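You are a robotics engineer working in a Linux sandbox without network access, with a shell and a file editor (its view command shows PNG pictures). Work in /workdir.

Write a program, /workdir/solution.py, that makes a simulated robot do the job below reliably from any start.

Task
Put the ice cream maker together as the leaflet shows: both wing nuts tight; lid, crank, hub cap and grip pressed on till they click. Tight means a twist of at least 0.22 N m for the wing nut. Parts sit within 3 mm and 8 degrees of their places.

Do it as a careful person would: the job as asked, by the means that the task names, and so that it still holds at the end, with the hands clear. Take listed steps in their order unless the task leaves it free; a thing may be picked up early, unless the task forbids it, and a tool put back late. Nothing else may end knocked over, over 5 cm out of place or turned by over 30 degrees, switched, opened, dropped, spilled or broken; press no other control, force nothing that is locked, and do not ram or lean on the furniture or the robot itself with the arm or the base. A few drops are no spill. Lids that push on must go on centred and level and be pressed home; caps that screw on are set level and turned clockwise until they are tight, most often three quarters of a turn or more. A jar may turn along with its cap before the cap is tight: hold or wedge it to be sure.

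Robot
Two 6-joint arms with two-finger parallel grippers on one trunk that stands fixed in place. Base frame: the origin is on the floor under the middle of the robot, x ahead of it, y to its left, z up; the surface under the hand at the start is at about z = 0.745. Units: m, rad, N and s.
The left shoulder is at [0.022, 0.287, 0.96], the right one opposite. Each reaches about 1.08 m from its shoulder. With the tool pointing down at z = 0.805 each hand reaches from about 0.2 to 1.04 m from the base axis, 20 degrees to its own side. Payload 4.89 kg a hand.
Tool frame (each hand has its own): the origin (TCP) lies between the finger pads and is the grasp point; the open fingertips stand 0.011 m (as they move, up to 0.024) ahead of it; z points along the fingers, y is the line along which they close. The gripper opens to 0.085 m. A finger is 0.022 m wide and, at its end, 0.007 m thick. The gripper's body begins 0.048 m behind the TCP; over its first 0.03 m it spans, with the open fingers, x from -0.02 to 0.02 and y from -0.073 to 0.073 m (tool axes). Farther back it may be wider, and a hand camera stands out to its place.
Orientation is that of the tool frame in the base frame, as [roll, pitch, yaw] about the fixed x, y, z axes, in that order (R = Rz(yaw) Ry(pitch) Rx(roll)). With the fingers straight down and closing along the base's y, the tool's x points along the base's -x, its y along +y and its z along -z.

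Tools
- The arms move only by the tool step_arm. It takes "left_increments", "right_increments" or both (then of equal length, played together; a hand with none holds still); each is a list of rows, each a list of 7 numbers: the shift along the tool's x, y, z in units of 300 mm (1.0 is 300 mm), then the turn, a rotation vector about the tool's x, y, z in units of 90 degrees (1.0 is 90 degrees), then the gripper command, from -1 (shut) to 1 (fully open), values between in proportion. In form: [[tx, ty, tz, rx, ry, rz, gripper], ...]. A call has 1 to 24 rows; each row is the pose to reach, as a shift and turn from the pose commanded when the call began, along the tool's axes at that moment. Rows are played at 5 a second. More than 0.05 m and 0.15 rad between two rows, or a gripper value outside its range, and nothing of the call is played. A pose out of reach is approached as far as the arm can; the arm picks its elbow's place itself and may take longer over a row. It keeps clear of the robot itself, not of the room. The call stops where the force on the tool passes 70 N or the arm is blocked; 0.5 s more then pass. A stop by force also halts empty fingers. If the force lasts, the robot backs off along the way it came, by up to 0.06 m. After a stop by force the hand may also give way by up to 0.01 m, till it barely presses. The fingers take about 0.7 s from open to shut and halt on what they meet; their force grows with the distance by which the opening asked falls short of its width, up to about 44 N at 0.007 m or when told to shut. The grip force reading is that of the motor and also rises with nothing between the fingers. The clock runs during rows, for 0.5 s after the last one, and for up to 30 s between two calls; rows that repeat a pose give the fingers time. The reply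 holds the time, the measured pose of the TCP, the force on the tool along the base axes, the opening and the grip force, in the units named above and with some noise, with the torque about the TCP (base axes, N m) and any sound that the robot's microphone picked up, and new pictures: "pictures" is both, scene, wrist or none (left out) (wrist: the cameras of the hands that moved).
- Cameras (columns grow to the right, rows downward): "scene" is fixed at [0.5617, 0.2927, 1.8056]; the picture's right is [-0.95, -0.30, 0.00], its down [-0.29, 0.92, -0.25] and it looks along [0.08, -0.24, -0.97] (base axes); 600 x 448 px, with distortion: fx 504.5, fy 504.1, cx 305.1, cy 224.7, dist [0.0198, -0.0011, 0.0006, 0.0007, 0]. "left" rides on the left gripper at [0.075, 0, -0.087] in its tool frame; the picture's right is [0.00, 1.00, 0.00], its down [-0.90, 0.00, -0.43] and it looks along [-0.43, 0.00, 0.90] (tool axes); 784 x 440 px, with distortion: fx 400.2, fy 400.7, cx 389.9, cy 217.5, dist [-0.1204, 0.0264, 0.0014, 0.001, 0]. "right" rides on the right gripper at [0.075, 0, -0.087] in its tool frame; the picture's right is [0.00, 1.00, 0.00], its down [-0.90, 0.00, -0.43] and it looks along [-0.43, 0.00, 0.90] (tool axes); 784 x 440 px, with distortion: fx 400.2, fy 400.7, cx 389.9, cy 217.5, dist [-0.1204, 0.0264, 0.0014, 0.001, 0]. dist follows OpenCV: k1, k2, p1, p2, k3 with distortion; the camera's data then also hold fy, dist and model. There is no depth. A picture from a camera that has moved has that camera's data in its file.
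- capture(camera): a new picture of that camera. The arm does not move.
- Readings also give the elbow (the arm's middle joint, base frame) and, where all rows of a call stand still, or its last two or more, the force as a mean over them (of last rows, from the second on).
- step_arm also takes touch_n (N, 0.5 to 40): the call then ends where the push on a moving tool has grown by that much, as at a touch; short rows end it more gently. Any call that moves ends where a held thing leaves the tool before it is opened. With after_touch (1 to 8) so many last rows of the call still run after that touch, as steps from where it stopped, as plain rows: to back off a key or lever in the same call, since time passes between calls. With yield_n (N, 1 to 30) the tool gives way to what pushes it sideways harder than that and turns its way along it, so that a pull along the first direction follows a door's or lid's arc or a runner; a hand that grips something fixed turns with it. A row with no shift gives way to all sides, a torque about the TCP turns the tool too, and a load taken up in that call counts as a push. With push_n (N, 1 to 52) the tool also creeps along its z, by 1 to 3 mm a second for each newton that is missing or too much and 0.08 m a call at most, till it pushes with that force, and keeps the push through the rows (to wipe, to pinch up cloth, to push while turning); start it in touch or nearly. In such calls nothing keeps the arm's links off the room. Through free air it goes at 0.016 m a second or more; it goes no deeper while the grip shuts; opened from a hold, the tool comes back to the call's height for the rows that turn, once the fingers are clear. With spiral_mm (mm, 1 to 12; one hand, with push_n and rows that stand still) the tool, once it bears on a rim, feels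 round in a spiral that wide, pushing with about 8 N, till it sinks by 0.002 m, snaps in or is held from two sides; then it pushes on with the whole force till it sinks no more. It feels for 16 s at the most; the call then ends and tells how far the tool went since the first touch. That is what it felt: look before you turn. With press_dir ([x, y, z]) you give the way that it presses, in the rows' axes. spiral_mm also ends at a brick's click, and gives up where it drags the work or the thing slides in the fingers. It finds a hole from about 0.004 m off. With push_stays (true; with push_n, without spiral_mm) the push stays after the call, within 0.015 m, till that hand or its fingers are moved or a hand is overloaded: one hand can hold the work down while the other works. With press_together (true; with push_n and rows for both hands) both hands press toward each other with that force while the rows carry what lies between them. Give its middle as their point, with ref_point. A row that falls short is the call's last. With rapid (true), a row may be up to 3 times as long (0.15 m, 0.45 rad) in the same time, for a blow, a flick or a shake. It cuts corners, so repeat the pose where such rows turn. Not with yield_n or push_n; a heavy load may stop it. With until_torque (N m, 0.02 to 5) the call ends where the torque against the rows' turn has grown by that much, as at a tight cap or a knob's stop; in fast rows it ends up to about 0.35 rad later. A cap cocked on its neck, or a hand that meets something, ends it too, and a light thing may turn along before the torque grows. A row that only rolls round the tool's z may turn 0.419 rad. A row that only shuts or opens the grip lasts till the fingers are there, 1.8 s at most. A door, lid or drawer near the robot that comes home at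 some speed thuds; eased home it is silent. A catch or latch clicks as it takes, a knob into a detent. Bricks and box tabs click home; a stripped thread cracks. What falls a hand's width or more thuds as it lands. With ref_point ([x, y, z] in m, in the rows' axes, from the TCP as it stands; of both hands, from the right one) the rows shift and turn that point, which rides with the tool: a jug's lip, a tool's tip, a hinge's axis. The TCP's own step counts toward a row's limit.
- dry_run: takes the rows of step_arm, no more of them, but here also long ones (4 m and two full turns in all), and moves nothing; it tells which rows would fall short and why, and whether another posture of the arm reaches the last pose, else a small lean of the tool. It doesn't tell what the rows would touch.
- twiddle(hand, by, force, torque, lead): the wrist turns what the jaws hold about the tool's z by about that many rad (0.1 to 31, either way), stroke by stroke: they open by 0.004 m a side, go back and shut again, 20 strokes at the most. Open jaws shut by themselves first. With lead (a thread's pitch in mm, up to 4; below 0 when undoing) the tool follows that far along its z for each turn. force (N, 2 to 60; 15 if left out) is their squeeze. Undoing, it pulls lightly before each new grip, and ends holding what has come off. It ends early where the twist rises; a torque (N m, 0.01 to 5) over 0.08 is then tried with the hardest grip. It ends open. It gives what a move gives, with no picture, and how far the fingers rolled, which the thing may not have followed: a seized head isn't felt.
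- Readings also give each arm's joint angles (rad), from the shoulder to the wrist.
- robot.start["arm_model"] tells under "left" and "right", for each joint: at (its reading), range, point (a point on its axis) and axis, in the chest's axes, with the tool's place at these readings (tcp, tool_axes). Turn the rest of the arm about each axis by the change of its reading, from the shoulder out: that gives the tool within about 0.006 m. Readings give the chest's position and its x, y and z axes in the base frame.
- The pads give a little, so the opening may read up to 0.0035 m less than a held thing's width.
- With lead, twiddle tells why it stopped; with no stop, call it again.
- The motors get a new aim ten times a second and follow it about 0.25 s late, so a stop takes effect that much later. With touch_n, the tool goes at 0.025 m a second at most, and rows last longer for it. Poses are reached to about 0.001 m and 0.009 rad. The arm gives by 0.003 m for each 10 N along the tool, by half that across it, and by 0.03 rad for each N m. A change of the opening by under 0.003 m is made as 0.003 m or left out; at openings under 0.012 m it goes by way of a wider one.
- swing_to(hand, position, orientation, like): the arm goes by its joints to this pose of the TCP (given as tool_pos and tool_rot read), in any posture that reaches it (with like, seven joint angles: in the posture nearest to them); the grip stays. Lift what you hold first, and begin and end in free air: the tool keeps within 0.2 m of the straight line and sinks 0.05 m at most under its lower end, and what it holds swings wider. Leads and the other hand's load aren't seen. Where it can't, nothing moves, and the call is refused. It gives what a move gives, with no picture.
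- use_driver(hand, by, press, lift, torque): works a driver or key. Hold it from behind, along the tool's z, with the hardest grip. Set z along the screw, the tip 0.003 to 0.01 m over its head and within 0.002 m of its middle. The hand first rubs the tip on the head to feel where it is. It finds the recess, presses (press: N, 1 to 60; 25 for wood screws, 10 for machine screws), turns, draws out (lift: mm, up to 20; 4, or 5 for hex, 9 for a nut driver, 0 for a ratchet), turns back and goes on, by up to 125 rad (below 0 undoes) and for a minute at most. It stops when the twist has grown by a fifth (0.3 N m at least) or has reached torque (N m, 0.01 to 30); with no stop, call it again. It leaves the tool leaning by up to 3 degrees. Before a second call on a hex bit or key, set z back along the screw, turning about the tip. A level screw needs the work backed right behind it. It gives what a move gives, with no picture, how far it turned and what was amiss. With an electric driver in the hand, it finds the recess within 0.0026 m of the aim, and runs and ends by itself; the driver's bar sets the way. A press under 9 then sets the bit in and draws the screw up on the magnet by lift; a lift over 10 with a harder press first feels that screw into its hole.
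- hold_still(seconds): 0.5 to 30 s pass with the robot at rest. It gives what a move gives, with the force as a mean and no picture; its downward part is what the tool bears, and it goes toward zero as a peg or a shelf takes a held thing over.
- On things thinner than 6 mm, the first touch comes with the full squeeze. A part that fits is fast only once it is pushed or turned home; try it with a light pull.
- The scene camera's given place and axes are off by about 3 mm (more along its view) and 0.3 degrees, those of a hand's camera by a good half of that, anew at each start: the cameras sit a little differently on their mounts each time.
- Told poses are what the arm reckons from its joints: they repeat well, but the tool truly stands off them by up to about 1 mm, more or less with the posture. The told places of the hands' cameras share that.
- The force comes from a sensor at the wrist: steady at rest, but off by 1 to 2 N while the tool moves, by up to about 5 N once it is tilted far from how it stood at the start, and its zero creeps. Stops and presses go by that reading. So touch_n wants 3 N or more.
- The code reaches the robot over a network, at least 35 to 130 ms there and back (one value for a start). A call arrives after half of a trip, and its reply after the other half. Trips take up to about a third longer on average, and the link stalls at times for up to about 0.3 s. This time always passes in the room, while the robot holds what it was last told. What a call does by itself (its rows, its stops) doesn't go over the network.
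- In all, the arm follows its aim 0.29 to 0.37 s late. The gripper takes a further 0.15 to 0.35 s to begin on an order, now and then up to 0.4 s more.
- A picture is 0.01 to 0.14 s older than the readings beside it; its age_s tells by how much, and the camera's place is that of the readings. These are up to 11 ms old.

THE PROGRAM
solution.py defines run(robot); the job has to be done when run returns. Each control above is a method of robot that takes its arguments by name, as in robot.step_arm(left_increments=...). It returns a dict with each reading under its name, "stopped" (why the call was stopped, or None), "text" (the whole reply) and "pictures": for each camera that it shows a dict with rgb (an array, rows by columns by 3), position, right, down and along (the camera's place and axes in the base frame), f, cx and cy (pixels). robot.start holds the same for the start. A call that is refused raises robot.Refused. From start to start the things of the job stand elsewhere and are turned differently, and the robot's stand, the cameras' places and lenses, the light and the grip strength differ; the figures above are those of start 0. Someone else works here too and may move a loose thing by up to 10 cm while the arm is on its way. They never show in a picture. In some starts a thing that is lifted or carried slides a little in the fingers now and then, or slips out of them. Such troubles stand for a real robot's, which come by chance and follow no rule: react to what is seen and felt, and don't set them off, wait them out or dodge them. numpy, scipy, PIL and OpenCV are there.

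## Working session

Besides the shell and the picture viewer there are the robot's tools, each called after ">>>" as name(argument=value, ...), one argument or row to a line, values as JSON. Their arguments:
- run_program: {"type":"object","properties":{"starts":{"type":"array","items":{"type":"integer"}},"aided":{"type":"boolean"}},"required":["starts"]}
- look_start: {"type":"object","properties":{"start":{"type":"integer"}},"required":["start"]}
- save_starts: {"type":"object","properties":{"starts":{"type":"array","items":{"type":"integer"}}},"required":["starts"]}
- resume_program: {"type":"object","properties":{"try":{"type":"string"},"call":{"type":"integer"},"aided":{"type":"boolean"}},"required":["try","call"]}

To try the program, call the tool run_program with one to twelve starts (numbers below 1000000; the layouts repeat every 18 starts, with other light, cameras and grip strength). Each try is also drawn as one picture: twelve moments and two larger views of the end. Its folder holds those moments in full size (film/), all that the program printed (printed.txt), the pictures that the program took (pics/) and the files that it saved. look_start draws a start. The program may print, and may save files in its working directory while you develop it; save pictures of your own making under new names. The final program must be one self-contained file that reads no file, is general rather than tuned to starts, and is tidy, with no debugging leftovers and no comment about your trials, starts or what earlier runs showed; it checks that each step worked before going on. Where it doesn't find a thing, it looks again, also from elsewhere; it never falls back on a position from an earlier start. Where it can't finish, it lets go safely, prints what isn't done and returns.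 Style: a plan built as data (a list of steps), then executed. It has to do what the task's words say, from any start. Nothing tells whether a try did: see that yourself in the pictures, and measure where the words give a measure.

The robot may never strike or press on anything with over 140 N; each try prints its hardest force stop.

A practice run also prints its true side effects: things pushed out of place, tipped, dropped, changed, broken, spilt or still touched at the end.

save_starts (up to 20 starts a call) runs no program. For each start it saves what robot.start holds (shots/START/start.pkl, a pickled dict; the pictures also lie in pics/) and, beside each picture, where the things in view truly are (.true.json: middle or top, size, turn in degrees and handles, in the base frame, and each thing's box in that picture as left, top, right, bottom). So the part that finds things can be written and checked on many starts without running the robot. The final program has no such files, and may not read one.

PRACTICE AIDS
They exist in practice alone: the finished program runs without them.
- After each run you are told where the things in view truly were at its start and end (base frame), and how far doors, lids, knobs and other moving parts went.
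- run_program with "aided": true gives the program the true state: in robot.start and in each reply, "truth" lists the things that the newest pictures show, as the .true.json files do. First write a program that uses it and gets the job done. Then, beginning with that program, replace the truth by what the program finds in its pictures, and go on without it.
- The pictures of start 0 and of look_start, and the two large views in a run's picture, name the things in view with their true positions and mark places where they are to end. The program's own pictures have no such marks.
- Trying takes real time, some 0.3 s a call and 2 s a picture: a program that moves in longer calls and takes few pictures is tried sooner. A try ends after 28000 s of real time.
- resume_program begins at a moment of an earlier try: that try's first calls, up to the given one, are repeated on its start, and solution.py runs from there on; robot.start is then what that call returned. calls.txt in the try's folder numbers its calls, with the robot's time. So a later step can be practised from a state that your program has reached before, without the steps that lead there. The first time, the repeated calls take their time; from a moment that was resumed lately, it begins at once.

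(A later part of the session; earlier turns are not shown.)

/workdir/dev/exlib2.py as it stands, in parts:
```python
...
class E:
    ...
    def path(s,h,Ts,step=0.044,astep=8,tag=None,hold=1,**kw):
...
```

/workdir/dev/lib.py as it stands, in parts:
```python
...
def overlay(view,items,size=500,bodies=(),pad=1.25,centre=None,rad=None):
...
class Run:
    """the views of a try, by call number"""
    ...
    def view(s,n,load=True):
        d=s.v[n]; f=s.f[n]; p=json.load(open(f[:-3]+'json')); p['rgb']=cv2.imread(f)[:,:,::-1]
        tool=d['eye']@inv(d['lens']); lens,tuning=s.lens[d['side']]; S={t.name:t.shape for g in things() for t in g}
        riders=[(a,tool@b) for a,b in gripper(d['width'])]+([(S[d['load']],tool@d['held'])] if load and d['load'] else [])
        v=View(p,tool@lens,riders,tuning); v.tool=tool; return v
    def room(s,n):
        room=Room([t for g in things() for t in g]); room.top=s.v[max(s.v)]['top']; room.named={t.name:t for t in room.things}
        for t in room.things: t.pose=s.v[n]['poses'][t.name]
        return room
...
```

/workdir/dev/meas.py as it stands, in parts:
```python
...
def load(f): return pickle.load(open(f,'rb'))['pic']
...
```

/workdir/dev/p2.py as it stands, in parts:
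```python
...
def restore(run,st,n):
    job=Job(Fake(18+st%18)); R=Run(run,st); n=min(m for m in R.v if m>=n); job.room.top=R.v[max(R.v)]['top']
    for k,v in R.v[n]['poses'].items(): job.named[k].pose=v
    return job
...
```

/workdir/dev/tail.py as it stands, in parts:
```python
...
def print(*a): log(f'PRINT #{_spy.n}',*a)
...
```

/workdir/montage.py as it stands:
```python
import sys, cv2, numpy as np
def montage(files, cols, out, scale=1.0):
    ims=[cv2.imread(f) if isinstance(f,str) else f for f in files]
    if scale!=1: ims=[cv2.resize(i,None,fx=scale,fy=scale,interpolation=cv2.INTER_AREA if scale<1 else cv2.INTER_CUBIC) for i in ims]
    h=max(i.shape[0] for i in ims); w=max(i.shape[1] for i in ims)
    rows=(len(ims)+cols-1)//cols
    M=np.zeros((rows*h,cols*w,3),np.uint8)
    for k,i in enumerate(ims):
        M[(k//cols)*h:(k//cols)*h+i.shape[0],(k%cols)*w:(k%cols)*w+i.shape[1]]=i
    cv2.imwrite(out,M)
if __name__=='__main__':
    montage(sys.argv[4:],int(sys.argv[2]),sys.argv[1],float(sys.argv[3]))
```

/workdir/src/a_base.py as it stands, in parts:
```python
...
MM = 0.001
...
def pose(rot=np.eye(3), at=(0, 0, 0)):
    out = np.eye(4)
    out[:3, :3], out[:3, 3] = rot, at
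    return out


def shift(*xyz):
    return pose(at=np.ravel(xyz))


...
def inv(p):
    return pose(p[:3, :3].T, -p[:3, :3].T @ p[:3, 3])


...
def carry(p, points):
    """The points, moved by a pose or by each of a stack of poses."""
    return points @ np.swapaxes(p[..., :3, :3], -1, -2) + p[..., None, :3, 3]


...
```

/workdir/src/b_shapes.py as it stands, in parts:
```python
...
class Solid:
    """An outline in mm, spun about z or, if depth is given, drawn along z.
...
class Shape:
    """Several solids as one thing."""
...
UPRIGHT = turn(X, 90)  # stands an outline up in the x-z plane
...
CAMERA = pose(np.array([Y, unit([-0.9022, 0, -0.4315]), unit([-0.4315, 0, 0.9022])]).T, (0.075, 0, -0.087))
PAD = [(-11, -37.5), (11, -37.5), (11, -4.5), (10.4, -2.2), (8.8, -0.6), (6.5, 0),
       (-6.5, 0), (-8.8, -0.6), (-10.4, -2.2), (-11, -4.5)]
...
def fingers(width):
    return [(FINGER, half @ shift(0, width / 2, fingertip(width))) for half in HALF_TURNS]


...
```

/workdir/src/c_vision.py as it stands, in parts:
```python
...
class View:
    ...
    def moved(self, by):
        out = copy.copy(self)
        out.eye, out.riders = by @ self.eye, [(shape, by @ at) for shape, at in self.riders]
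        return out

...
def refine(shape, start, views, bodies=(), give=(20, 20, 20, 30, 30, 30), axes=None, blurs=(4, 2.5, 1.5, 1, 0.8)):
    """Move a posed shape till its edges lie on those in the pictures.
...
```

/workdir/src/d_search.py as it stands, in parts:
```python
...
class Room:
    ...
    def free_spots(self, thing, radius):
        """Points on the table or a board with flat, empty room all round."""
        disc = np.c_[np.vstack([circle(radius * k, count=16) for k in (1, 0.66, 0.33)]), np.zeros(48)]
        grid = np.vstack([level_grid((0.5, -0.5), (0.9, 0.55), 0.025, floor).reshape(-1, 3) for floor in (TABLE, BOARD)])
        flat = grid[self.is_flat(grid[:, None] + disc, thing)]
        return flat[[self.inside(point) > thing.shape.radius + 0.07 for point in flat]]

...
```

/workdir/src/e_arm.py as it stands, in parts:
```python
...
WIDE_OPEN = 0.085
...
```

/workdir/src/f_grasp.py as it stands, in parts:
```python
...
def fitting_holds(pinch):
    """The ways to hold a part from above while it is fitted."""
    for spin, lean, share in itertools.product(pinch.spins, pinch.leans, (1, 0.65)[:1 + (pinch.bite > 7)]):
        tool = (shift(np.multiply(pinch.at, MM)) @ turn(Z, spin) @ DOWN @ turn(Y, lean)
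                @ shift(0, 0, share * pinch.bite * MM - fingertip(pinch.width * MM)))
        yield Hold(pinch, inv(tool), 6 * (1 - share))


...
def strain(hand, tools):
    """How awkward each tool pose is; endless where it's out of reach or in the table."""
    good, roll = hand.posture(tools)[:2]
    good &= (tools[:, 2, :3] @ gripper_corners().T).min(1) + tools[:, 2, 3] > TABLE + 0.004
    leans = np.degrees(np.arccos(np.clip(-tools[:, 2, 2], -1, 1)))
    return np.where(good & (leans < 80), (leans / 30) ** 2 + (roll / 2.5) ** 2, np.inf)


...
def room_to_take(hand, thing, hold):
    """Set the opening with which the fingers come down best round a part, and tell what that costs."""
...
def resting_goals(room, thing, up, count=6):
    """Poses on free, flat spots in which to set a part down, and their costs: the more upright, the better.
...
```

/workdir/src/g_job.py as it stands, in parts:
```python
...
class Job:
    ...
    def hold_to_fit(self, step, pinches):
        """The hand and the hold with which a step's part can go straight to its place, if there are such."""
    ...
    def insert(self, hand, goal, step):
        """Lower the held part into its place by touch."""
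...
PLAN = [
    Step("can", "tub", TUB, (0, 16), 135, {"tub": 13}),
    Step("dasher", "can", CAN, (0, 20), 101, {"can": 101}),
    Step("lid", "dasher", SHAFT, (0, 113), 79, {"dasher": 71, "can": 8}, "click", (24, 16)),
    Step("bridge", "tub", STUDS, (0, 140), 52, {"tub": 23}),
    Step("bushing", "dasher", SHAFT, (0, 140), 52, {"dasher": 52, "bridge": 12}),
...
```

```bash
cd /workdir; cat dev/p2.py | head -20; cat > /tmp/q.py <<'E'
import sys; sys.path.insert(0,'/workdir/dev')
from p2 import *
job=restore(21,74,221)
step=PLAN[5]; thing=job.named[step.part]; print(thing.pose[:3,3], job.room.top.min(0),job.room.top.max(0))
sp=job.room.free_spots(thing,0.055); print(len(sp))
goals,costs=resting_goals(job.room,thing,Z); print(np.unique(goals[:,:3,3].round(3),axis=0))
lying=thing.pose
for g in goals[::12][:6]:
    thing.pose=g
    ch=list(fitting_holds(thing.pinches[0]))
    print(g[:3,3],[ (h.side,[ (round(float(strain(h,(g@inv(c.at))[None])[0]),1), round(float(room_to_take(h,thing,c)),1)) for c in ch]) for h in job.hands], bool(job.hold_to_fit(step,thing.pinches[:1])))
E
python /tmp/q.py 2>&1| grep -v "\^\^\|~~" | cut -c1-200 | tail -22
```

```text
from p1 import *
def restore(run,st,n):
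    job=Job(Fake(18+st%18)); R=Run(run,st); n=min(m for m in R.v if m>=n); job.room.top=R.v[max(R.v)]['top']
    for k,v in R.v[n]['poses'].items(): job.named[k].pose=v
    return job
if __name__=='__main__':
    job=restore(20,56,217); step=PLAN[5]; th=job.named[step.part]; print(desc(NUT,th.pose), desc(TUB,job.tub.pose))
    for hand in job.hands:
        for hold in holds(th.pinches[0],(0,)):
            tool=th.pose@inv(hold.at)
            goals=np.array([job.seat(step)@turn(Z,s) for s in range(0,360,45)]); tools=goals@inv(hold.at)
            print(hand.side,strain(hand,tool[None]),room_to_take(hand,th,hold),hand.clearance([tool],0.004,[th]),strain(hand,tools).round(1),(hand.clearance(shift(0,0,0.004)@tools,0.016,[th])*1000).round(1))
[ 0.7299 -0.1629  0.7543] [ 0.5727 -0.5903  0.745 ] [1.3607 0.5902 0.745 ]
0
[[ 0.871 -0.077  0.749]
 [ 0.871 -0.075  0.749]
 [ 0.871 -0.073  0.749]
 [ 0.873 -0.079  0.749]
 [ 0.873 -0.071  0.749]
 [ 0.875 -0.079  0.749]
 [ 0.875 -0.075  0.745]
 [ 0.875 -0.071  0.749]
 [ 0.877 -0.079  0.749]
 [ 0.877 -0.071  0.749]
 [ 0.879 -0.077  0.749]
 [ 0.879 -0.075  0.749]
 [ 0.879 -0.073  0.749]]
[ 0.875 -0.075  0.745] [('left', [(inf, inf), (inf, inf)]), ('right', [(0.0, inf), (1.3, inf)])] False
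[ 0.875  -0.0792  0.7488] [('left', [(0.7, inf), (2.0, inf)]), ('right', [(inf, inf), (inf, inf)])] False
[ 0.875 -0.075  0.745] [('left', [(inf, inf), (inf, inf)]), ('right', [(0.0, inf), (1.3, inf)])] False
```

```bash
cd /workdir; cat > /tmp/q.py <<'E'
import sys; sys.path.insert(0,'/workdir/dev')
from p2 import *
job=restore(21,74,221)
step=PLAN[5]; thing=job.named[step.part]
for k,t in job.named.items(): print(k,t.pose[:3,3] if t.pose is not None else None)
E
python /tmp/q.py 2>&1| grep -v "\^\^\|~~" | cut -c1-200 | tail -22; grep -h "^survey" runs/021_start*/log.txt | cut -c1-330
```

```text
leaflet [1.0999 0.0881 0.7456]
tub [0.7666 0.0041 0.7449]
right board [ 0.7451 -0.2879  0.7434]
left board [0.7704 0.2897 0.7435]
bridge [0.7661 0.0037 0.8849]
crank [ 0.5841 -0.1881  0.7585]
dasher [0.7657 0.0032 0.7649]
lid [0.7658 0.0036 0.8579]
can [0.7658 0.0033 0.7609]
bushing [0.7659 0.003  0.8849]
hub cap [ 0.6896 -0.4305  0.7493]
grip [ 0.6361 -0.3072  0.7664]
first wing nut [ 0.7299 -0.1629  0.7543]
second wing nut [ 0.6794 -0.185   0.7559]
survey #26 t=38.8 tub:1 bridge:0 crank:2 dasher:2 lid:3 can:2 bushing:2 cap:0 grip:1 nut:0 nut:1 tub=[699.1  15.1 827. ] yaw=178 true=[178.0] boards=[[72.0, -27.0], [74.0, 28.0]]
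survey #26 t=35.5 tub:1 bridge:1 crank:1 dasher:1 lid:1 can:1 bushing:2 cap:1 grip:1 nut:1 nut:2 tub=[766.6   4.2 827.4] yaw=-111 true=[-111.0] boards=[[75.0, -29.0], [77.0, 29.0]]
survey #464 t=891.5 tub:2 crank:2 cap:2 grip:2 nut:2 nut:3 tub=[767.    4.2 827.7] yaw=-111 true=[-111.0] boards=[[75.0, -29.0], [77.0, 29.0]]
survey #26 t=38.9 tub:2 bridge:3 crank:3 dasher:1 lid:1 can:2 bushing:2 cap:3 grip:3 nut:2 nut:3 tub=[689.9 -51.9 825.2] yaw=-90 true=[-90.0] boards=[[64.0, -34.0], [67.0, 22.0]]
survey #567 t=1107.2 tub:2 cap:3 grip:3 tub=[688.8 -51.1 826.3] yaw=180 true=[-92.0] boards=[[64.0, -34.0], [67.0, 22.0]]
survey #627 t=1202.2 tub:2 cap:3 grip:2 tub=[701.  -67.3 825.3] yaw=142 true=[-43.0] boards=[[64.0, -34.0], [67.0, 22.0]]
survey #26 t=36.9 tub:2 bridge:6 crank:6 dasher:4 lid:1 can:2 bushing:2 cap:6 grip:7 nut:6 nut:5 tub=[771.2  12.3 826.1] yaw=-93 true=[-93.0] boards=[[77.0, -29.0], [78.0, 31.0]]
survey #137 t=244.9 tub:4 bridge:6 crank:7 lid:1 bushing:2 cap:6 grip:6 nut:6 nut:7 tub=[769.3  13.5 828. ] yaw=-93 true=[-93.0] boards=[[77.0, -29.0], [78.0, 31.0]]
survey #316 t=604.8 tub:2 bridge:7 crank:6 bushing:2 cap:5 grip:6 nut:6 nut:7 tub=[771.3  12.  825. ] yaw=-93 true=[-93.0] boards=[[77.0, -29.0], [78.0, 31.0]]
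survey #26 t=28.8 tub:1 bridge:1 crank:1 dasher:1 lid:1 can:1 bushing:2 cap:1 grip:1 nut:1 nut:1 tub=[653.3 -21.1 825.2] yaw=-82 true=[-82.0] boards=[[72.0, -29.0], [71.0, 30.0]]
survey #26 t=28.2 tub:2 bridge:1 crank:2 dasher:1 lid:1 can:1 bushing:1 cap:2 grip:2 nut:2 nut:1 tub=[733.2  44.5 827.4] yaw=-88 true=[-88.0] boards=[[72.0, -24.0], [73.0, 37.0]]
survey #76 t=127.7 tub:2 bridge:2 crank:2 dasher:1 lid:921 can:1425 bushing:2 cap:3 grip:2 nut:NONE nut:NONE tub=[734.7  44.1 827. ] yaw=-88 true=[-88.0] boards=[[72.0, -24.0], [73.0, 37.0]]
survey #108 t=199.5 tub:1 bridge:2 crank:2 dasher:0 lid:1 can:NONE bushing:1 cap:2 grip:1 nut:1 nut:1 tub=[733.   44.9 826.7] yaw=-88 true=[-88.0] boards=[[72.0, -24.0], [73.0, 37.0]]
survey #134 t=258.7 tub:1 bridge:1 crank:2 dasher:1 lid:1 can:NONE bushing:1 cap:2 grip:2 nut:1 nut:1 tub=[733.4  44.7 827.4] yaw=-88 true=[-88.0] boards=[[72.0, -24.0], [73.0, 37.0]]
survey #26 t=27.9 tub:1 bridge:1 crank:3 dasher:NONE lid:2 can:1 bushing:2 cap:3 grip:2 nut:2 nut:2 tub=[767.8  30.1 825.2] yaw=-98 true=[-98.0] boards=[[77.0, -24.0], [80.0, 33.0]]
survey #86 t=144.7 tub:0 bridge:2 crank:2 dasher:NONE lid:2 bushing:2 cap:2 grip:2 nut:2 nut:2 tub=[767.9  30.6 826. ] yaw=-98 true=[-98.0] boards=[[77.0, -24.0], [80.0, 33.0]]
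survey #112 t=203.1 tub:1 bridge:2 crank:2 dasher:NONE lid:2 bushing:1 cap:2 grip:3 nut:2 nut:3 tub=[768.1  30.6 825.6] yaw=-98 true=[-98.0] boards=[[77.0, -24.0], [80.0, 33.0]]
survey #138 t=261.6 tub:1 bridge:2 crank:2 dasher:NONE lid:2 bushing:2 cap:3 grip:2 nut:3 nut:2 tub=[768.   30.2 825.2] yaw=-98 true=[-98.0] boards=[[77.0, -24.0], [80.0, 33.0]]
survey #26 t=27.5 tub:0 bridge:2 crank:2 dasher:1 lid:1 can:1 bushing:1 cap:2 grip:2 nut:1 nut:2 tub=[712.1 -12.1 826. ] yaw=175 true=[175.0] boards=[[72.0, -29.0], [69.0, 28.0]]
survey #308 t=518.6 tub:1 crank:1 cap:2 grip:2 nut:1 nut:2 tub=[712.4 -11.7 825.6] yaw=175 true=[175.0] boards=[[72.0, -29.0], [69.0, 28.0]]
survey #26 t=26.4 tub:1 bridge:1 crank:2 dasher:2 lid:1 can:1 bushing:3 cap:2 grip:2 nut:2 nut:2 tub=[648.4 -14.5 827.2] yaw=-92 true=[-92.0] boards=[[67.0, -30.0], [68.0, 30.0]]
```

```bash
cd /workdir; sed -n '/STEP hub cap/,$p' runs/021_start75/log.txt | grep -v "^   #" | cut -c1-200 | head -60
```

```text
STEP hub cap t=1033.7 #517
 polish #523 hub cap share=0.74 [68.1 85.2 69.7] seen=[100.  100.   98.5] c=[ 652.4 -471.3  765. ] yaw=20 tilt=4.0 ERR=[-0.6 -1.3  1. ] true yaw=-77.0 tilt=0
 tub #529 share=0.52 [51.7 50.5 53.2] seen=[51.5 27.5 58.6] moved [-0.   0.2 -0.1] -0.02
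 sight #529 dasher share=0.51 [51.4 46.9 56.8] seen=[46.9 71.8 46.9] moved [ 0.  -0.1  0. ] c=[689.1 -51.2 851.5] yaw=-92 tilt=0.0 ERR=[-0.9 -1.2  0.5] true yaw=-94.0 tilt=0
 take #529 right hub cap (0, 0, 6.5) open=46 cost=0.0 lean 4->0 tilt 4->0 [689.1 -51.3 928.1]
 took #536 share=0.74 [73.5] seen=[100.] w=21.6
PRINT #538 hub cap: the hub cap slipped out of the fingers
STEP hub cap t=1077.0 #541
survey #567 t=1107.2 tub:2 cap:3 grip:3 tub=[688.8 -51.1 826.3] yaw=180 true=[-92.0] boards=[[64.0, -34.0], [67.0, 22.0]]
 polish #573 hub cap share=0.70 [65.9 74.1 69.3] seen=[100. 100. 100.] c=[ 685.1 -333.7  766.1] yaw=104 tilt=89.7 ERR=[-0.9 -1.7  0.1] true yaw=103.0 tilt=88
 take #573 right hub cap (0, 0, 6.5) open=46 cost=11.5 lean 60->30 tilt 90->0 [ 675. -250.  755.]
 took #580 share=0.66 [66.2] seen=[100.] w=21.6
 gauge #584 share=0.64 [64.2] seen=[71.6] shift [ 0.6 -0.   1.1] turn [-0.  0.  0.]  c=[ 675.5 -250.   790. ] yaw=180 tilt=0.2 ERR=[ 0.5 -0.   2. ] true yaw=-64.0 tilt=2
 polish #595 hub cap share=0.73 [79.7 69.8 68.2] seen=[100. 100. 100.] c=[ 675.3 -250.4  764.2] yaw=-9 tilt=0.0 ERR=[-0.7 -1.4  0.2] true yaw=-64.0 tilt=0
 tub #601 share=0.10 [ 9.7  4.  13.7] seen=[56.1 32.  47.4] moved [ 0.7 -0.6 -1.5] -0.65
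survey #627 t=1202.2 tub:2 cap:3 grip:2 tub=[701.  -67.3 825.3] yaw=142 true=[-43.0] boards=[[64.0, -34.0], [67.0, 22.0]]
 tub #633 share=0.46 [46.7 44.6 47.5] seen=[56.5 31.3 50.8] moved [ 0.1 -0.4  1.6] -1.26
 sight #633 dasher share=0.52 [51.7 52.2 50.6] seen=[35.7 58.5 40.6] moved [-0.8  1.2  0. ] c=[700.8 -66.6 851.4] yaw=140 tilt=0.0 ERR=[-0.2 -1.6  0.4] true yaw=-49.0 tilt=0
 take #633 right hub cap (0, 0, 6.5) open=46 cost=0.0 lean 2->0 tilt 2->0 [689.2 -50.9 927.4]
 took #640 share=0.88 [88.2] seen=[100.] w=22.1
 gauge #644 share=0.45 [44.7] seen=[94.] shift [ 0.  -0.   2.4] turn [ 0.  0. -0.] SLID c=[700.4 -66.4 958.9] yaw=165 tilt=0.3 ERR=[ 1.4 -0.4 -1.1] true yaw=89.0 tilt=2
 tub #644 share=0.46 [45.6] seen=[49.8] moved [-0.1  0.1 -0.2] 0.52
 ledge #648 9.4 calls=2 off=[1.  0.5] h=5.8
 inserted #649 h=0.5
 finished #651 h=-1.2 sounds=snap
 tub #658 share=0.44 [47.5 40.8] seen=[50.6 57.3] moved [-0.2  0.2  0.2] 0.29
 sight #658 dasher share=0.00 [0. 0.] seen=[0. 0.] moved [0. 0. 0.] c=[700.6 -66.4 851.6] yaw=141 tilt=0.0 ERR=[-0.4 -1.4  0.6] true yaw=-49.0 tilt=0
 examine #658 share=0.55 [58.4 51.9] seen=[100. 100.] off [ 0.2 -0.3  1.2] c=[700.7 -66.7 938.4] yaw=166 tilt=0.7 ERR=[-0.3 -1.7  1.4] true yaw=89.0 tilt=0
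STEP grip t=1263.7 #658
 polish #664 grip share=0.66 [61.2 72.9 62.4] seen=[100.  100.   95.9] c=[ 553.3 -386.9  768.2] yaw=-59 tilt=85.7 ERR=[-0.7 -0.9  0.2] true yaw=-115.0 tilt=86
 take #664 right grip (0, 0, 36) open=50 cost=8.4 lean 42->46 tilt 86->0 [ 650. -275.  755.]
 took #670 share=0.73 [72.5] seen=[100.] w=26.8
 gauge #673 share=0.67 [67.2] seen=[100.] shift [-0.1  0.  -0. ] turn [-0. -0.  0.]  c=[ 650.6 -275.   805.6] yaw=-150 tilt=0.4 ERR=[ 0.6 -1.   0.6] true yaw=-130.0 tilt=1
 polish #684 grip share=0.69 [77.9 60.3 69.9] seen=[100. 100. 100.] c=[ 648.6 -275.3  779.9] yaw=1 tilt=0.0 ERR=[-0.4 -1.3 -0.1] true yaw=-130.0 tilt=0
 tub #690 share=0.49 [53.2 50.7 43.6] seen=[60.9 46.  59.9] moved [ 0.1 -0.5  0. ] -3.46
 sight #690 crank share=0.04 [4.6 4.6 3.2] seen=[ 89.9  99.3 100. ] moved [0. 0. 0.] c=[677.8 -46.5 929.6] yaw=138 tilt=0.0 ERR=[-45.2  41.5   0.6] true yaw=-47.0 tilt=0
 take #690 right grip (0, 0, 36) open=50 cost=0.0 lean 0->0 tilt 0->0 [650.1 -26.  928.2]
 took #696 share=0.88 [87.8] seen=[100.] w=26.5
 gauge #700 share=0.57 [56.7] seen=[94.3] shift [ 0.  -0.  -1.1] turn [-0.  0.  0.]  c=[653.5 -23.6 990.9] yaw=-84 tilt=0.2 ERR=[-0.5 -0.6 -0.1] true yaw=-116.0 tilt=0
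 tub #700 share=0.51 [50.7] seen=[47.3] moved [ 0.4 -0.2 -0.3] -0.06
 ledge #703 24.4 calls=2 off=[ 0.9 -0.3] h=18.5
 inserted #705 h=-3.1
PRINT #719 grip: the grip didn't click
STEP grip t=1374.8 #722
 tub #726 share=0.53 [52.3 54. ] seen=[53.6 58.9] moved [0.4 0.2 0.2] -0.10
 sight #726 crank share=0.23 [23.5 22.4] seen=[48.9 32.4] moved [0. 0. 0.] c=[678.2 -46.2 929.8] yaw=137 tilt=0.0 ERR=[-44.8  41.8   0.8] true yaw=-47.0 tilt=0
 examine #726 share=0.14 [17.9 10. ] seen=[86.  81.3] off [ 0.7  1.8 -0.7] c=[654.1 -22.9 952.6] yaw=-88 tilt=3.5 ERR=[ 0.1  0.1 30.6] true yaw=-116.0 tilt=0
 tub #732 share=0.45 [37.2 51.5 44.8] seen=[30.2 42.3 49.5] moved [-0.1 -0.1 -0.4] 1.18
 sight #732 crank share=0.28 [19.  55.5 15.7] seen=[37.7 28.6 37.1] moved [0. 0. 0.] c=[677.7 -46.8 929.4] yaw=139 tilt=0.0 ERR=[-45.3  41.2   0.4] true yaw=-47.0 tilt=0
 examine #732 share=0.13 [ 6.6 17.  16.7] seen=[100. 100. 100.] off [-1.   2.5  0.2] c=[652.1 -22.3 953.1] yaw=-83 tilt=2.5 ERR=[-1.9  0.7 31.1] true yaw=-116.0 tilt=0
 take #732 right grip (0, 0, 36) open=50 cost=0.0 lean 0->0 tilt 0->0 [652.2 -24.3 928. ]
PRINT #739 grip: the fingers didn't close on the grip as they should
STEP grip t=1404.6 #742
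 tub #746 share=0.53 [49.4 56.4] seen=[54.5 61.3] moved [-0.  -0.2  0.3] -1.20
 sight #746 crank share=0.26 [25.7 25.2] seen=[50.4 32.6] moved [0. 0. 0.] c=[678.1 -46.5 929.6] yaw=137 tilt=0.0 ERR=[-44.9  41.5   0.6] true yaw=-47.0 tilt=0
 examine #746 share=0.16 [19.3 12.2] seen=[83.2 79.6] off [ 1.4  1.9 -2.1] c=[653.3 -22.9 951. ] yaw=-41 tilt=4.0 ERR=[-0.7  0.1 29. ] true yaw=-116.0 tilt=0
 tub #752 share=0.50 [45.3 52.4 50.1] seen=[32.7 41.9 51.6] moved [-0.   0.4 -0.4] -0.48
 sight #752 crank share=0.25 [18.1 73.  15. ] seen=[38.1 14.2 38.1] moved [0. 0. 0.] c=[678.3 -45.9 929.2] yaw=137 tilt=0.0 ERR=[-44.7  42.1   0.2] true yaw=-47.0 tilt=0
 examine #752 share=0.15 [10.4 21.1 15. ] seen=[100. 100. 100.] off [-0.5 -0.8 -0.3] c=[653.7 -23.4 952.5] yaw=-42 tilt=1.8 ERR=[-0.3 -0.4 30.5] true yaw=-116.0 tilt=0
 take #752 right grip (0, 0, 36) open=50 cost=0.0 lean 0->0 tilt 0->0 [653.5 -22.7 927.8]
```

```bash
cd /workdir; sed -n '/STEP lid/,$p' runs/021_start76/log.txt | grep -v "^   #" | cut -c1-220 | grep -v "^ catch.*XX" | head -48
```

```text
STEP lid t=188.5 #94
 polish #100 lid share=0.67 [59.2 74.4 66.3] seen=[100. 100. 100.] c=[636.9 429.9 762.6] yaw=-10 tilt=8.5 ERR=[-0.1 -0.1 -0.4] true yaw=-179.0 tilt=9
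 tub #106 share=0.56 [52.2 56.9 58.1] seen=[77.5 79.2 67.5] moved [-0.2  0.2 -0.4] -0.04
 sight #106 dasher share=0.54 [68.9 45.3 47.7] seen=[100. 100. 100.] moved [0.4 0.2 0. ] c=[771.9  14.2 850.1] yaw=-93 tilt=0.0 ERR=[-0.1  0.2 -0.9] true yaw=87.0 tilt=0
 take #106 left lid (0, 0, 18) open=52 cost=0.1 lean 8->0 tilt 8->0 [771.6  13.8 857.5]
PRINT #109 lid: the lid has moved
STEP lid t=217.6 #112
survey #137 t=244.9 tub:4 bridge:6 crank:7 lid:1 bushing:2 cap:6 grip:6 nut:6 nut:7 tub=[769.3  13.5 828. ] yaw=-93 true=[-93.0] boards=[[77.0, -29.0], [78.0, 31.0]]
 polish #144 lid share=0.65 [63.5 73.2 58.4] seen=[100. 100. 100.] c=[617.2 463.3 761.6] yaw=80 tilt=7.0 ERR=[ 0.2  0.3 -0.4] true yaw=-179.0 tilt=7
 tub #150 share=0.58 [56.2 56.9 60.2] seen=[77.5 79.2 67.5] moved [ 3.1 -1.  -2.6] 0.12
 sight #150 dasher share=0.55 [67.5 46.2 50.1] seen=[100. 100. 100.] moved [0.2 0.  0. ] c=[772.   14.1 849.9] yaw=-93 tilt=0.0 ERR=[ 0.   0.1 -1.1] true yaw=87.0 tilt=0
 take #150 left lid (0, 0, 18) open=52 cost=0.1 lean 7->0 tilt 7->0 [768.7  15.  859.5]
 took #156 share=0.64 [63.9] seen=[100.] w=27.7
 gauge #160 share=0.58 [58.2] seen=[85.2] shift [-0.  -0.   0.8] turn [ 0.  -0.7 -0. ]  c=[771.8  14.7 961.4] yaw=-93 tilt=0.2 ERR=[-0.2 -0.3 -0.6] true yaw=139.0 tilt=0
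 tub #160 share=0.65 [65.2] seen=[65.4] moved [ 0.1 -0.5  0. ] -0.04
 ledge #165 71 calls=3 off=[-0.4 -0.4] h=65.6
 ledge #167 8 calls=2 off=[ 0.2 -0.2] h=2.0
 inserted #168 h=2.0
 finished #170 h=0.6 sounds=snap
 tub #177 share=0.59 [58.2 59.7] seen=[78.7 75.2] moved [ 0.  -0.1  0.2] -0.02
 sight #177 dasher share=0.67 [61.4 71.8] seen=[80.6 79.7] moved [ 0.2 -0.1  0. ] c=[772.3  13.9 850.2] yaw=-93 tilt=0.0 ERR=[ 0.3 -0.1 -0.8] true yaw=87.0 tilt=0
 examine #177 share=0.65 [65.6 64.8] seen=[91.1 91. ] off [-0.3 -0.8 -0.1] c=[772.   13.1 869.1] yaw=-93 tilt=0.2 ERR=[-0.   0.1 -0.9] true yaw=139.0 tilt=0
STEP bridge t=341.4 #177
 polish #184 bridge share=0.58 [61.4 36.4 77.5] seen=[98.  98.8 98. ] c=[ 867.9 -292.5  770.1] yaw=-90 tilt=0.0 ERR=[-2.1 -2.5  1.1] true yaw=-90.0 tilt=0
 tub #190 share=0.55 [53.5 62.9 47.9] seen=[84.7 83.4 83.7] moved [-2.  -3.9  5.2] 0.06
 sight #190 tub share=0.51 [55.  60.3 36. ] seen=[85.5 97.7 90.5] moved [0.7 0.7 0. ] c=[771.1   9.2 828. ] yaw=-93 tilt=0.0 ERR=[-1.9 -2.8  2. ] true yaw=-93.0 tilt=0
 take #190 right bridge (0, 0, 12) open=58 cost=0.6 lean 0->0 tilt 0->0 [772.4  12.4 884.2]
 took #197 share=0.61 [60.8] seen=[79.] w=33.8
 gauge #201 share=0.39 [38.8] seen=[63.4] shift [ 0.4  0.  13.1] turn [-0.  2. -0.] SLID c=[770.8   8.3 945.2] yaw=87 tilt=2.1 ERR=[ -0.2   2.3 -11.8] true yaw=87.0 tilt=0
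 tub #201 share=0.49 [49.3] seen=[31.1] moved [ 3.6 -1.   3. ] -0.00
 catch #206 True h=38.8 aim=[0. 0.] foot=[0.1 0. ] contact=[-11.6  14.2] F=[-0.5  0.5  2.1]
 catch #211 True h=38.8 aim=[1.5 0. ] foot=[-0.1  0.2] contact=[-17.4 -12.1] F=[-0.5  1.   2. ]
 catch #216 True h=38.9 aim=[0.  1.5] foot=[0.3 0.3] contact=[37.1 -2.2] F=[-1.8  0.2  2.5]
 catch #221 True h=38.5 aim=[-1.5  0. ] foot=[0.4 0.1] contact=[-31.9   4. ] F=[0.  0.3 2.3]
 catch #226 True h=38.7 aim=[ 0.  -1.5] foot=[0.3 0.4] contact=[ 0.5 33.3] F=[0.5 0.3 1.9]
 catch #231 True h=38.4 aim=[3.2 0. ] foot=[0.5 0.5] contact=[-5.4 36.1] F=[ 0.3 -0.4  2.6]
 catch #236 True h=38.4 aim=[2.  2.5] foot=[0.8 0.4] contact=[-11.5  15.9] F=[ 0.6 -0.5  0.2]
 catch #241 True h=38.2 aim=[-0.7  3.1] foot=[0.6 1. ] contact=[8.8 0.3] F=[0.3 0.3 0.1]
 catch #246 True h=38.5 aim=[-2.9  1.4] foot=[-0.1  1. ] contact=[ -9.7 -27.3] F=[-0.1  0.5  1.6]
 catch #251 True h=38.3 aim=[-2.9 -1.4] foot=[-0.5  0.4] contact=[ 3.7 33.1] F=[-0.5  0.   2.1]
 catch #256 True h=38.3 aim=[-0.7 -3.1] foot=[-0.5  0.2] contact=[-11.2 -15.2] F=[ 0.  -0.1  2.5]
PRINT #257 bridge: the bridge won't go into its place
STEP bridge t=532.9 #266
 polish #272 bridge share=0.59 [41.1 60.9 76.2] seen=[97.7 98.  98. ] c=[ 865.8 -292.1  770.4] yaw=-90 tilt=0.0 ERR=[-2.2 -2.1  1.4] true yaw=-90.0 tilt=0
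 tub #278 share=0.56 [53.  62.  52.9] seen=[84.6 82.9 84.5] moved [-0.6 -0.8  2.9] -0.04
 sight #278 tub share=0.48 [48.1 58.2 38.7] seen=[96.5 91.8 95.2] moved [0.6 0.6 0. ] c=[771.1   9.  828. ] yaw=-93 tilt=0.0 ERR=[-1.9 -3.   2. ] true yaw=-93.0 tilt=0
 take #278 right bridge (0, 0, 12) open=58 cost=0.6 lean 0->0 tilt 0->0 [771.1   9.2 886.5]
 took #285 share=0.62 [62.2] seen=[79.] w=33.8
```

```bash
cd /workdir; sed -n '/^class Run/,$p' dev/lib.py; python - <<'E'
import sys; sys.path.insert(0,'dev')
from lib import *
for run in (20,21):
  for d in sorted(glob.glob(f'runs/0{run}_start*')):
    f=d+'/views.pkl'
    if not os.path.exists(f): continue
    V=pickle.load(open(f,'rb')); out=[]
    for side in ('left','right'):
        v=[x for x in V if x['side']==side][-1]
        out.append(((v['lens']-CAMERA)[:3,3]*1000).round(1))
    print(d,*out)
E
```

```text
class Run:
    """the views of a try, by call number"""
    def __init__(s,run,st):
        s.dir=glob.glob(f'/workdir/runs/{int(run):03d}_start{st}')[0]; s.v={d['n']:d for d in pickle.load(open(s.dir+'/views.pkl','rb'))}
        s.f=dict(zip(sorted(s.v),sorted([f for f in glob.glob(s.dir+'/pics/*.png') if '/000_' not in f and 'scene' not in f],key=lambda f:int(os.path.basename(f).split('_')[0]))))
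        s.lens={d['side']:(d['lens'],d['tuning']) for d in s.v.values()}
    def view(s,n,load=True):
        d=s.v[n]; f=s.f[n]; p=json.load(open(f[:-3]+'json')); p['rgb']=cv2.imread(f)[:,:,::-1]
        tool=d['eye']@inv(d['lens']); lens,tuning=s.lens[d['side']]; S={t.name:t.shape for g in things() for t in g}
        riders=[(a,tool@b) for a,b in gripper(d['width'])]+([(S[d['load']],tool@d['held'])] if load and d['load'] else [])
        v=View(p,tool@lens,riders,tuning); v.tool=tool; return v
    def room(s,n):
        room=Room([t for g in things() for t in g]); room.top=s.v[max(s.v)]['top']; room.named={t.name:t for t in room.things}
        for t in room.things: t.pose=s.v[n]['poses'][t.name]
        return room
    def upto(s,n,k=3): return [s.view(m) for m in [m for m in sorted(s.v) if m<=n][-k:]]
runs/020_start55 [ 1.3  0.3 -0.1] [-2.2  0.   0. ]
runs/020_start56 [1.4 0.9 1.7] [0.3 2.1 0.8]
runs/020_start59 [ 2.1 -0.  -1.5] [ 0.9 -0.4  0.3]
runs/020_start66 [ 1.7 -0.3 -1. ] [ 0.2 -0.2 -1.7]
runs/020_start71 [-0.2  0.6  3.7] [-1.4  0.3 -1.4]
runs/021_start72 [ 0.6  0.7 -1.9] [ 1.  -0.6 -3.4]
runs/021_start74 [ 2.   2.5 -3.2] [ 1.   1.2 -1.5]
runs/021_start75 [-0.2  1.5 -3.1] [ 2.7  1.6 -0.8]
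runs/021_start76 [ 2.2 -1.1 -2.4] [ 3.1  0.6 -0.3]
runs/021_start78 [-1.8 -0.3 -0.5] [-1.2  0.5  1.2]
runs/021_start80 [ 1.1 -0.6  1.3] [ 1.6  0.8 -1.9]
runs/021_start83 [-0.4 -2.1  0.4] [-2.1 -0.2  1.6]
runs/021_start85 [ 2.  -0.6  0.3] [-1.1 -0.4  0.7]
runs/021_start86 [-0.6 -0.4 -3. ] [ 0.  -0.5  2.2]
```

```bash
cd /workdir; sed -n '/^def refine/,/^def /p' src/c_vision.py | head -75; python - <<'E'
import sys; sys.path.insert(0,'dev')
from lib import *
R=Run(21,76); ns=[n for n in sorted(R.v) if R.v[n]['side']=='right'][:6]
pads = Shape(*[Solid(PAD, depth=(-7.3, 0), at=at @ UPRIGHT, step=1) for _, at in fingers(WIDE_OPEN)])
ims=[]
for n in (ns[0],ns[3]):
    v=R.view(n); v.riders=[]
    for s in (1,-1):
        ims.append(overlay(v,[(pads,v.tool)],size=480,centre=carry(v.tool,np.array([[0,0.046*s,-0.005]]))[0],rad=0.02))
cv2.imwrite('/tmp/a.png',np.vstack([np.hstack(ims[:2]),np.hstack(ims[2:])]))
E
```

```text
def refine(shape, start, views, bodies=(), give=(20, 20, 20, 30, 30, 30), axes=None, blurs=(4, 2.5, 1.5, 1, 0.8)):
    """Move a posed shape till its edges lie on those in the pictures.

    give is how far it may be off: mm along and degrees about the given axes.
    """
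    axes = shift(carry(start, shape.middle[None])) if axes is None else rigid(axes)
    give = np.r_[np.array(give[:3]) * MM, np.radians(give[3:])]
    at = start = rigid(start)
    for blur in blurs:
        rows, offsets, clear, weight = [], [], [], []
        for view in views:
            contour = Contour(shape, at, view, bodies)
            if len(contour.points) >= 5:
                across, arms = contour.across @ axes[:3, :3], carry(inv(axes), contour.points)
                rows.append(np.c_[across, np.cross(arms, across)] * contour.scale[:, None])
                found = contour.find_edges(view, 2.5 * blur + 1)
                offsets.append(found[0])
                clear.append(found[1])
                weight.append(contour.weight)
        if not rows:
            break
        rows, offsets, clear, weight = map(np.concatenate, (rows, offsets, clear, weight))
        so_far = inv(axes) @ at @ inv(start) @ axes
        so_far, step = np.r_[so_far[:3, 3], rotvec(so_far)], np.zeros(6)
        for _ in range(5):
            likely = clear * np.exp(-0.5 * ((offsets - (rows @ step)[:, None]) / blur) ** 2)
            total = likely.sum(1) + 1e-9
            trust = weight * total / (total + 0.25) / (3 * blur ** 2)
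            aims = (likely * offsets).sum(1) / total
            step = np.linalg.solve(rows.T @ (rows * trust[:, None]) + np.diag(give ** -2.0),
                                   rows.T @ (aims * trust) - so_far / give ** 2)
        at = axes @ pose(Rotation.from_rotvec(step[3:]).as_matrix(), step[:3]) @ inv(axes) @ at
    return judge(shape, at, views, bodies)
```

View /tmp/a.png

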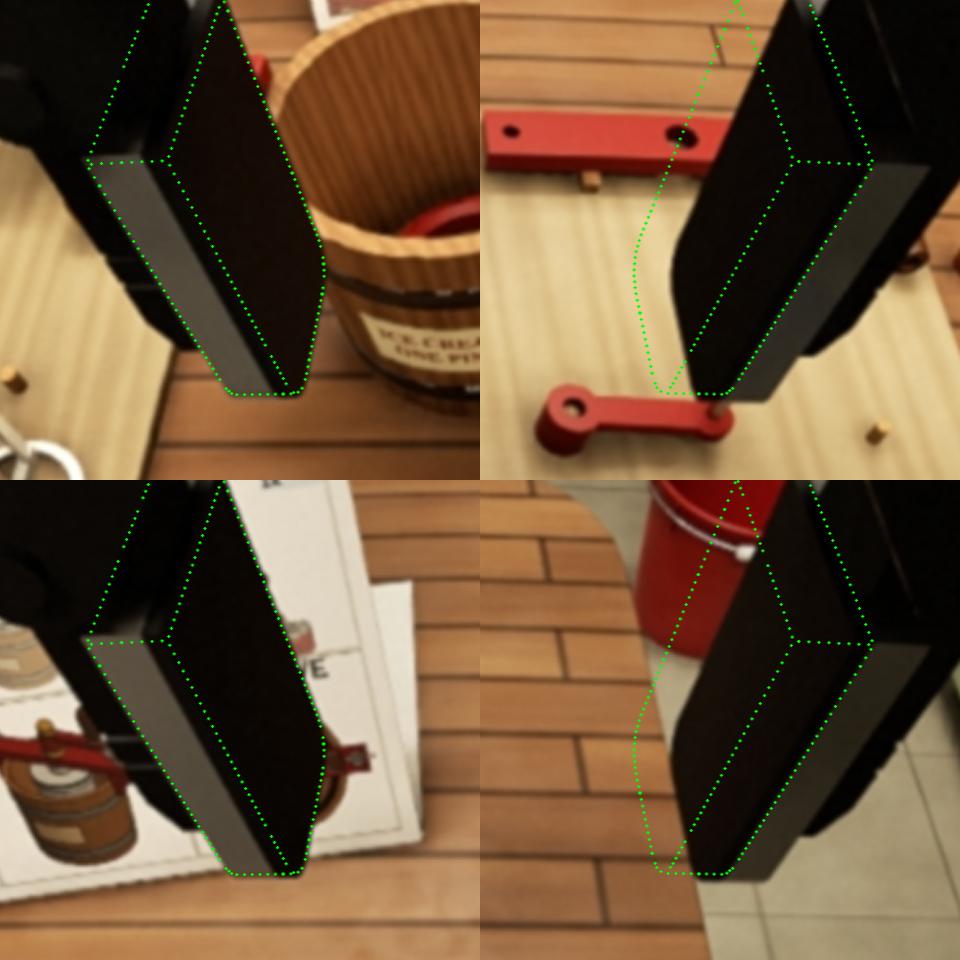

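```bash
cd /workdir; sed -n '/^class View/,/def project/p' src/c_vision.py | head -50; cat > dev/cal2.py <<'E'
from lib import *
pads = Shape(*[Solid(PAD, depth=(-7.3, 0), at=at @ UPRIGHT, step=1) for _, at in fingers(WIDE_OPEN)])
for d in sorted(glob.glob('/workdir/runs/02[01]_start*')):
    if not os.path.exists(d+'/views.pkl'): continue
    R=Run(d.split('/')[-1][:3],d.split('start')[-1])
    for side in ('left','right'):
        ns=[n for n in sorted(R.v) if R.v[n]['side']==side][:6]
        own=[R.view(n).moved(np.eye(4)) for n in ns]
        for v in own: v.riders=[]; v.eye=CAMERA
        t=time.time()
        fits=[refine(pads,shift(0,y*MM,z*MM),own[::2],give=(2,2,2,.01,.01,.01),blurs=(4,2.5,1.5,1,0.8)) for y,z in [(0,0),(3,0),(-3,0),(0,4),(0,-4)]]
        print(d[-11:],side[0],((R.lens[side][0]-CAMERA)[:3,3]*1000).round(1),' | '.join(f'{(-f.pose[:3,3]*1000).round(1)} {f.share:.2f}' for f in sorted(fits,key=lambda f:-f.share)[::2]),f'{time.time()-t:.1f}')
E
python dev/cal2.py
```

```text
class View:
    """A picture, where it was taken from, and what rode in front of the camera."""

    def __init__(self, picture, eye, riders=(), tuning=(1.0, 0.0)):
        self.eye, self.riders, self.tuning = eye, list(riders), tuning
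        self.rgb = cv2.GaussianBlur(np.float32(picture["rgb"]), (0, 0), 0.7)
        self.slopes = slopes_of(self.rgb)
        self.focal = np.array([picture["f"], picture.get("fy", picture["f"])])
        self.centre = np.array([picture["cx"], picture["cy"]])
        self.dist = picture.get("dist", np.zeros(5))
        self.size = np.array(self.rgb.shape[1::-1])

    def colour(self, names):
        """How likely each pixel has one of these colours."""
        vivid, greener = self.tuning
        tones = np.log(self.rgb + 8) + np.float32([0, greener, 0])
        tones += (vivid - 1) * (tones - tones.mean(2, keepdims=True))
        index = tuple(np.moveaxis(np.uint8(np.clip(np.exp(tones) - 8, 0, 255)) // 4, -1, 0))
        return sum(colour_chances()[name] for name in names)[index]

    def cover(self, clouds):
        """The pixels that lie within any of these clouds of points."""
        out = np.zeros(self.size[::-1], np.uint8)
        for points in clouds:
            points = points[(points - self.eye[:3, 3]) @ self.eye[:3, 2] > 0.02]
            if len(points):
                cv2.fillConvexPoly(out, cv2.convexHull(np.int32(self.project(points))), 1)
        return out

    def uncovered(self, bodies):
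        clouds = [carry(at, solid.hull + 0.08 * (shape.radius > 0.25) * (solid.hull - shape.middle))
                  for shape, at in self.riders + list(bodies) for solid in shape.solids]
        return np.float32(1 - cv2.dilate(self.cover(clouds), np.ones((7, 7))))

    def flatten(self, grid, *images):
        """Images of this view as they lie on a grid of points."""
        pixels = np.float32(self.project(grid))
        return [cv2.remap(image, pixels, None, cv2.INTER_LINEAR) for image in images]

    def moved(self, by):
        out = copy.copy(self)
        out.eye, out.riders = by @ self.eye, [(shape, by @ at) for shape, at in self.riders]
        return out

    def project(self, points):
020_start55 l [ 1.3  0.3 -0.1] [ 1.3  0.3 -0.1] 0.44 | [ 1.3  0.3 -0.1] 0.43 | [ 1.8 -0.  -0.7] 0.40 0.2
020_start55 r [-2.2  0.   0. ] [-2.2  0.1 -0. ] 0.39 | [ 1.9 -2.7 -4.1] 0.32 | [ 1.8  2.8 -0.9] 0.26 0.2
020_start56 l [1.4 0.9 1.7] [1.4 0.9 1.7] 0.40 | [1.4 0.9 1.7] 0.40 | [ 1.1  1.  -6.1] 0.23 0.2
020_start56 r [0.3 2.1 0.8] [0.3 2.1 0.8] 0.35 | [-1.6  1.5  3.4] 0.27 | [-1.7  1.6 -4. ] 0.17 0.2
020_start59 l [ 2.1 -0.  -1.5] [ 2.1 -0.  -1.5] 0.43 | [ 2.1 -0.  -1.5] 0.42 | [ 2.3 -0.  -1.5] 0.41 0.3
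020_start59 r [ 0.9 -0.4  0.3] [ 0.9 -0.4  0.2] 0.41 | [ 0.9 -0.4  0.2] 0.41 | [ 1.  -0.4  0.2] 0.41 0.2
020_start66 l [ 1.7 -0.3 -1. ] [ 1.8 -0.3 -1. ] 0.38 | [ 1.8 -0.3 -1. ] 0.38 | [ 1.8 -0.2 -0.5] 0.36 0.2
020_start66 r [ 0.2 -0.2 -1.7] [ 0.1 -0.2 -1.6] 0.47 | [ 0.2 -0.2 -1.7] 0.45 | [ 0.5 -0.2  3.7] 0.27 0.2
020_start71 l [-0.2  0.6  3.7] [-0.1  0.6  3.7] 0.42 | [-0.1  0.6  3.7] 0.42 | [ 0.   0.6 -6.1] 0.24 0.2
020_start71 r [-1.4  0.3 -1.4] [-1.4  0.3 -1.4] 0.41 | [ 2.6  3.  -2. ] 0.28 | [-1.3  0.3  4. ] 0.24 0.2
021_start72 l [ 0.6  0.7 -1.9] [ 0.5  0.7 -1.8] 0.44 | [ 0.5  0.7 -1.8] 0.44 | [-0.1 -1.8 -0.9] 0.17 0.2
021_start72 r [ 1.  -0.6 -3.4] [ 1.  -0.6 -3.3] 0.44 | [ 1.  -0.6 -3.3] 0.44 | [ 1.2 -0.6  1.2] 0.23 0.2
021_start74 l [ 2.   2.5 -3.2] [ 2.1  2.5 -3.2] 0.43 | [ 0.2  1.8 -0.4] 0.27 | [-0.6  1.2  4. ] 0.18 0.2
021_start74 r [ 1.   1.2 -1.5] [ 1.   1.2 -1.5] 0.39 | [ 1.   1.2 -1.5] 0.39 | [ 2.6 -3.2 -3.3] 0.25 0.2
021_start75 l [-0.2  1.5 -3.1] [-0.1  1.5 -3.1] 0.38 | [-0.1  1.5 -3. ] 0.38 | [ 1.6 -2.8 -0.9] 0.18 0.2
021_start75 r [ 2.7  1.6 -0.8] [ 2.7  1.6 -0.8] 0.37 | [0.9 0.9 1.9] 0.27 | [-1.8 -2.2  2. ] 0.21 0.2
021_start76 l [ 2.2 -1.1 -2.4] [ 2.2 -1.1 -2.4] 0.40 | [ 2.2 -1.1 -2.4] 0.40 | [-3.8  1.5  1.5] 0.24 0.3
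021_start76 r [ 3.1  0.6 -0.3] [-0.8  2.8  4.1] 0.43 | [ 3.1  0.5 -2. ] 0.35 | [-0.7 -2.3  1.4] 0.19 0.2
021_start78 l [-1.8 -0.3 -0.5] [-1.8 -0.3 -0.5] 0.43 | [-1.8 -0.3 -0.5] 0.43 | [ 2.2 -2.8 -0.1] 0.25 0.2
021_start78 r [-1.2  0.5  1.2] [-1.2  0.5  1.2] 0.38 | [-1.2  0.5  1.2] 0.38 | [ 2.8 -1.9 -3.5] 0.34 0.2
021_start80 l [ 1.1 -0.6  1.3] [ 1.1 -0.6  1.3] 0.39 | [ 1.1 -0.6  1.3] 0.39 | [ 1.2 -0.9 -3.9] 0.22 0.2
021_start80 r [ 1.6  0.8 -1.9] [ 1.6  0.8 -1.9] 0.38 | [ 1.6  0.8 -1.9] 0.38 | [-1.6 -0.8  2.5] 0.18 0.2
021_start83 l [-0.4 -2.1  0.4] [-0.4 -2.1  0.4] 0.44 | [ 1.1  2.2 -1.4] 0.28 | [-0.3 -2.2 -3.4] 0.25 0.2
021_start83 r [-2.1 -0.2  1.6] [-2.1 -0.2  1.6] 0.41 | [ 1.7  2.1 -3.1] 0.37 | [-2.1 -0.3 -2.9] 0.23 0.2
021_start85 l [ 2.  -0.6  0.3] [ 2.1 -0.5  0.3] 0.38 | [ 2.1 -0.5  0.3] 0.38 | [ 1.8 -0.2 -2.1] 0.22 0.2
021_start85 r [-1.1 -0.4  0.7] [-1.1 -0.4  0.7] 0.38 | [-1.1 -0.4  0.7] 0.38 | [ 2.8  2.3 -3.4] 0.35 0.2
021_start86 l [-0.6 -0.4 -3. ] [-0.5 -0.4 -3. ] 0.41 | [-0.6 -0.4 -3. ] 0.41 | [-0.4 -0.6  1.7] 0.23 0.2
021_start86 r [ 0.  -0.5  2.2] [ 0.1 -0.5  2.2] 0.42 | [ 0.1 -0.5  2.2] 0.42 | [ 0.2 -0.6 -5.4] 0.23 0.2
```

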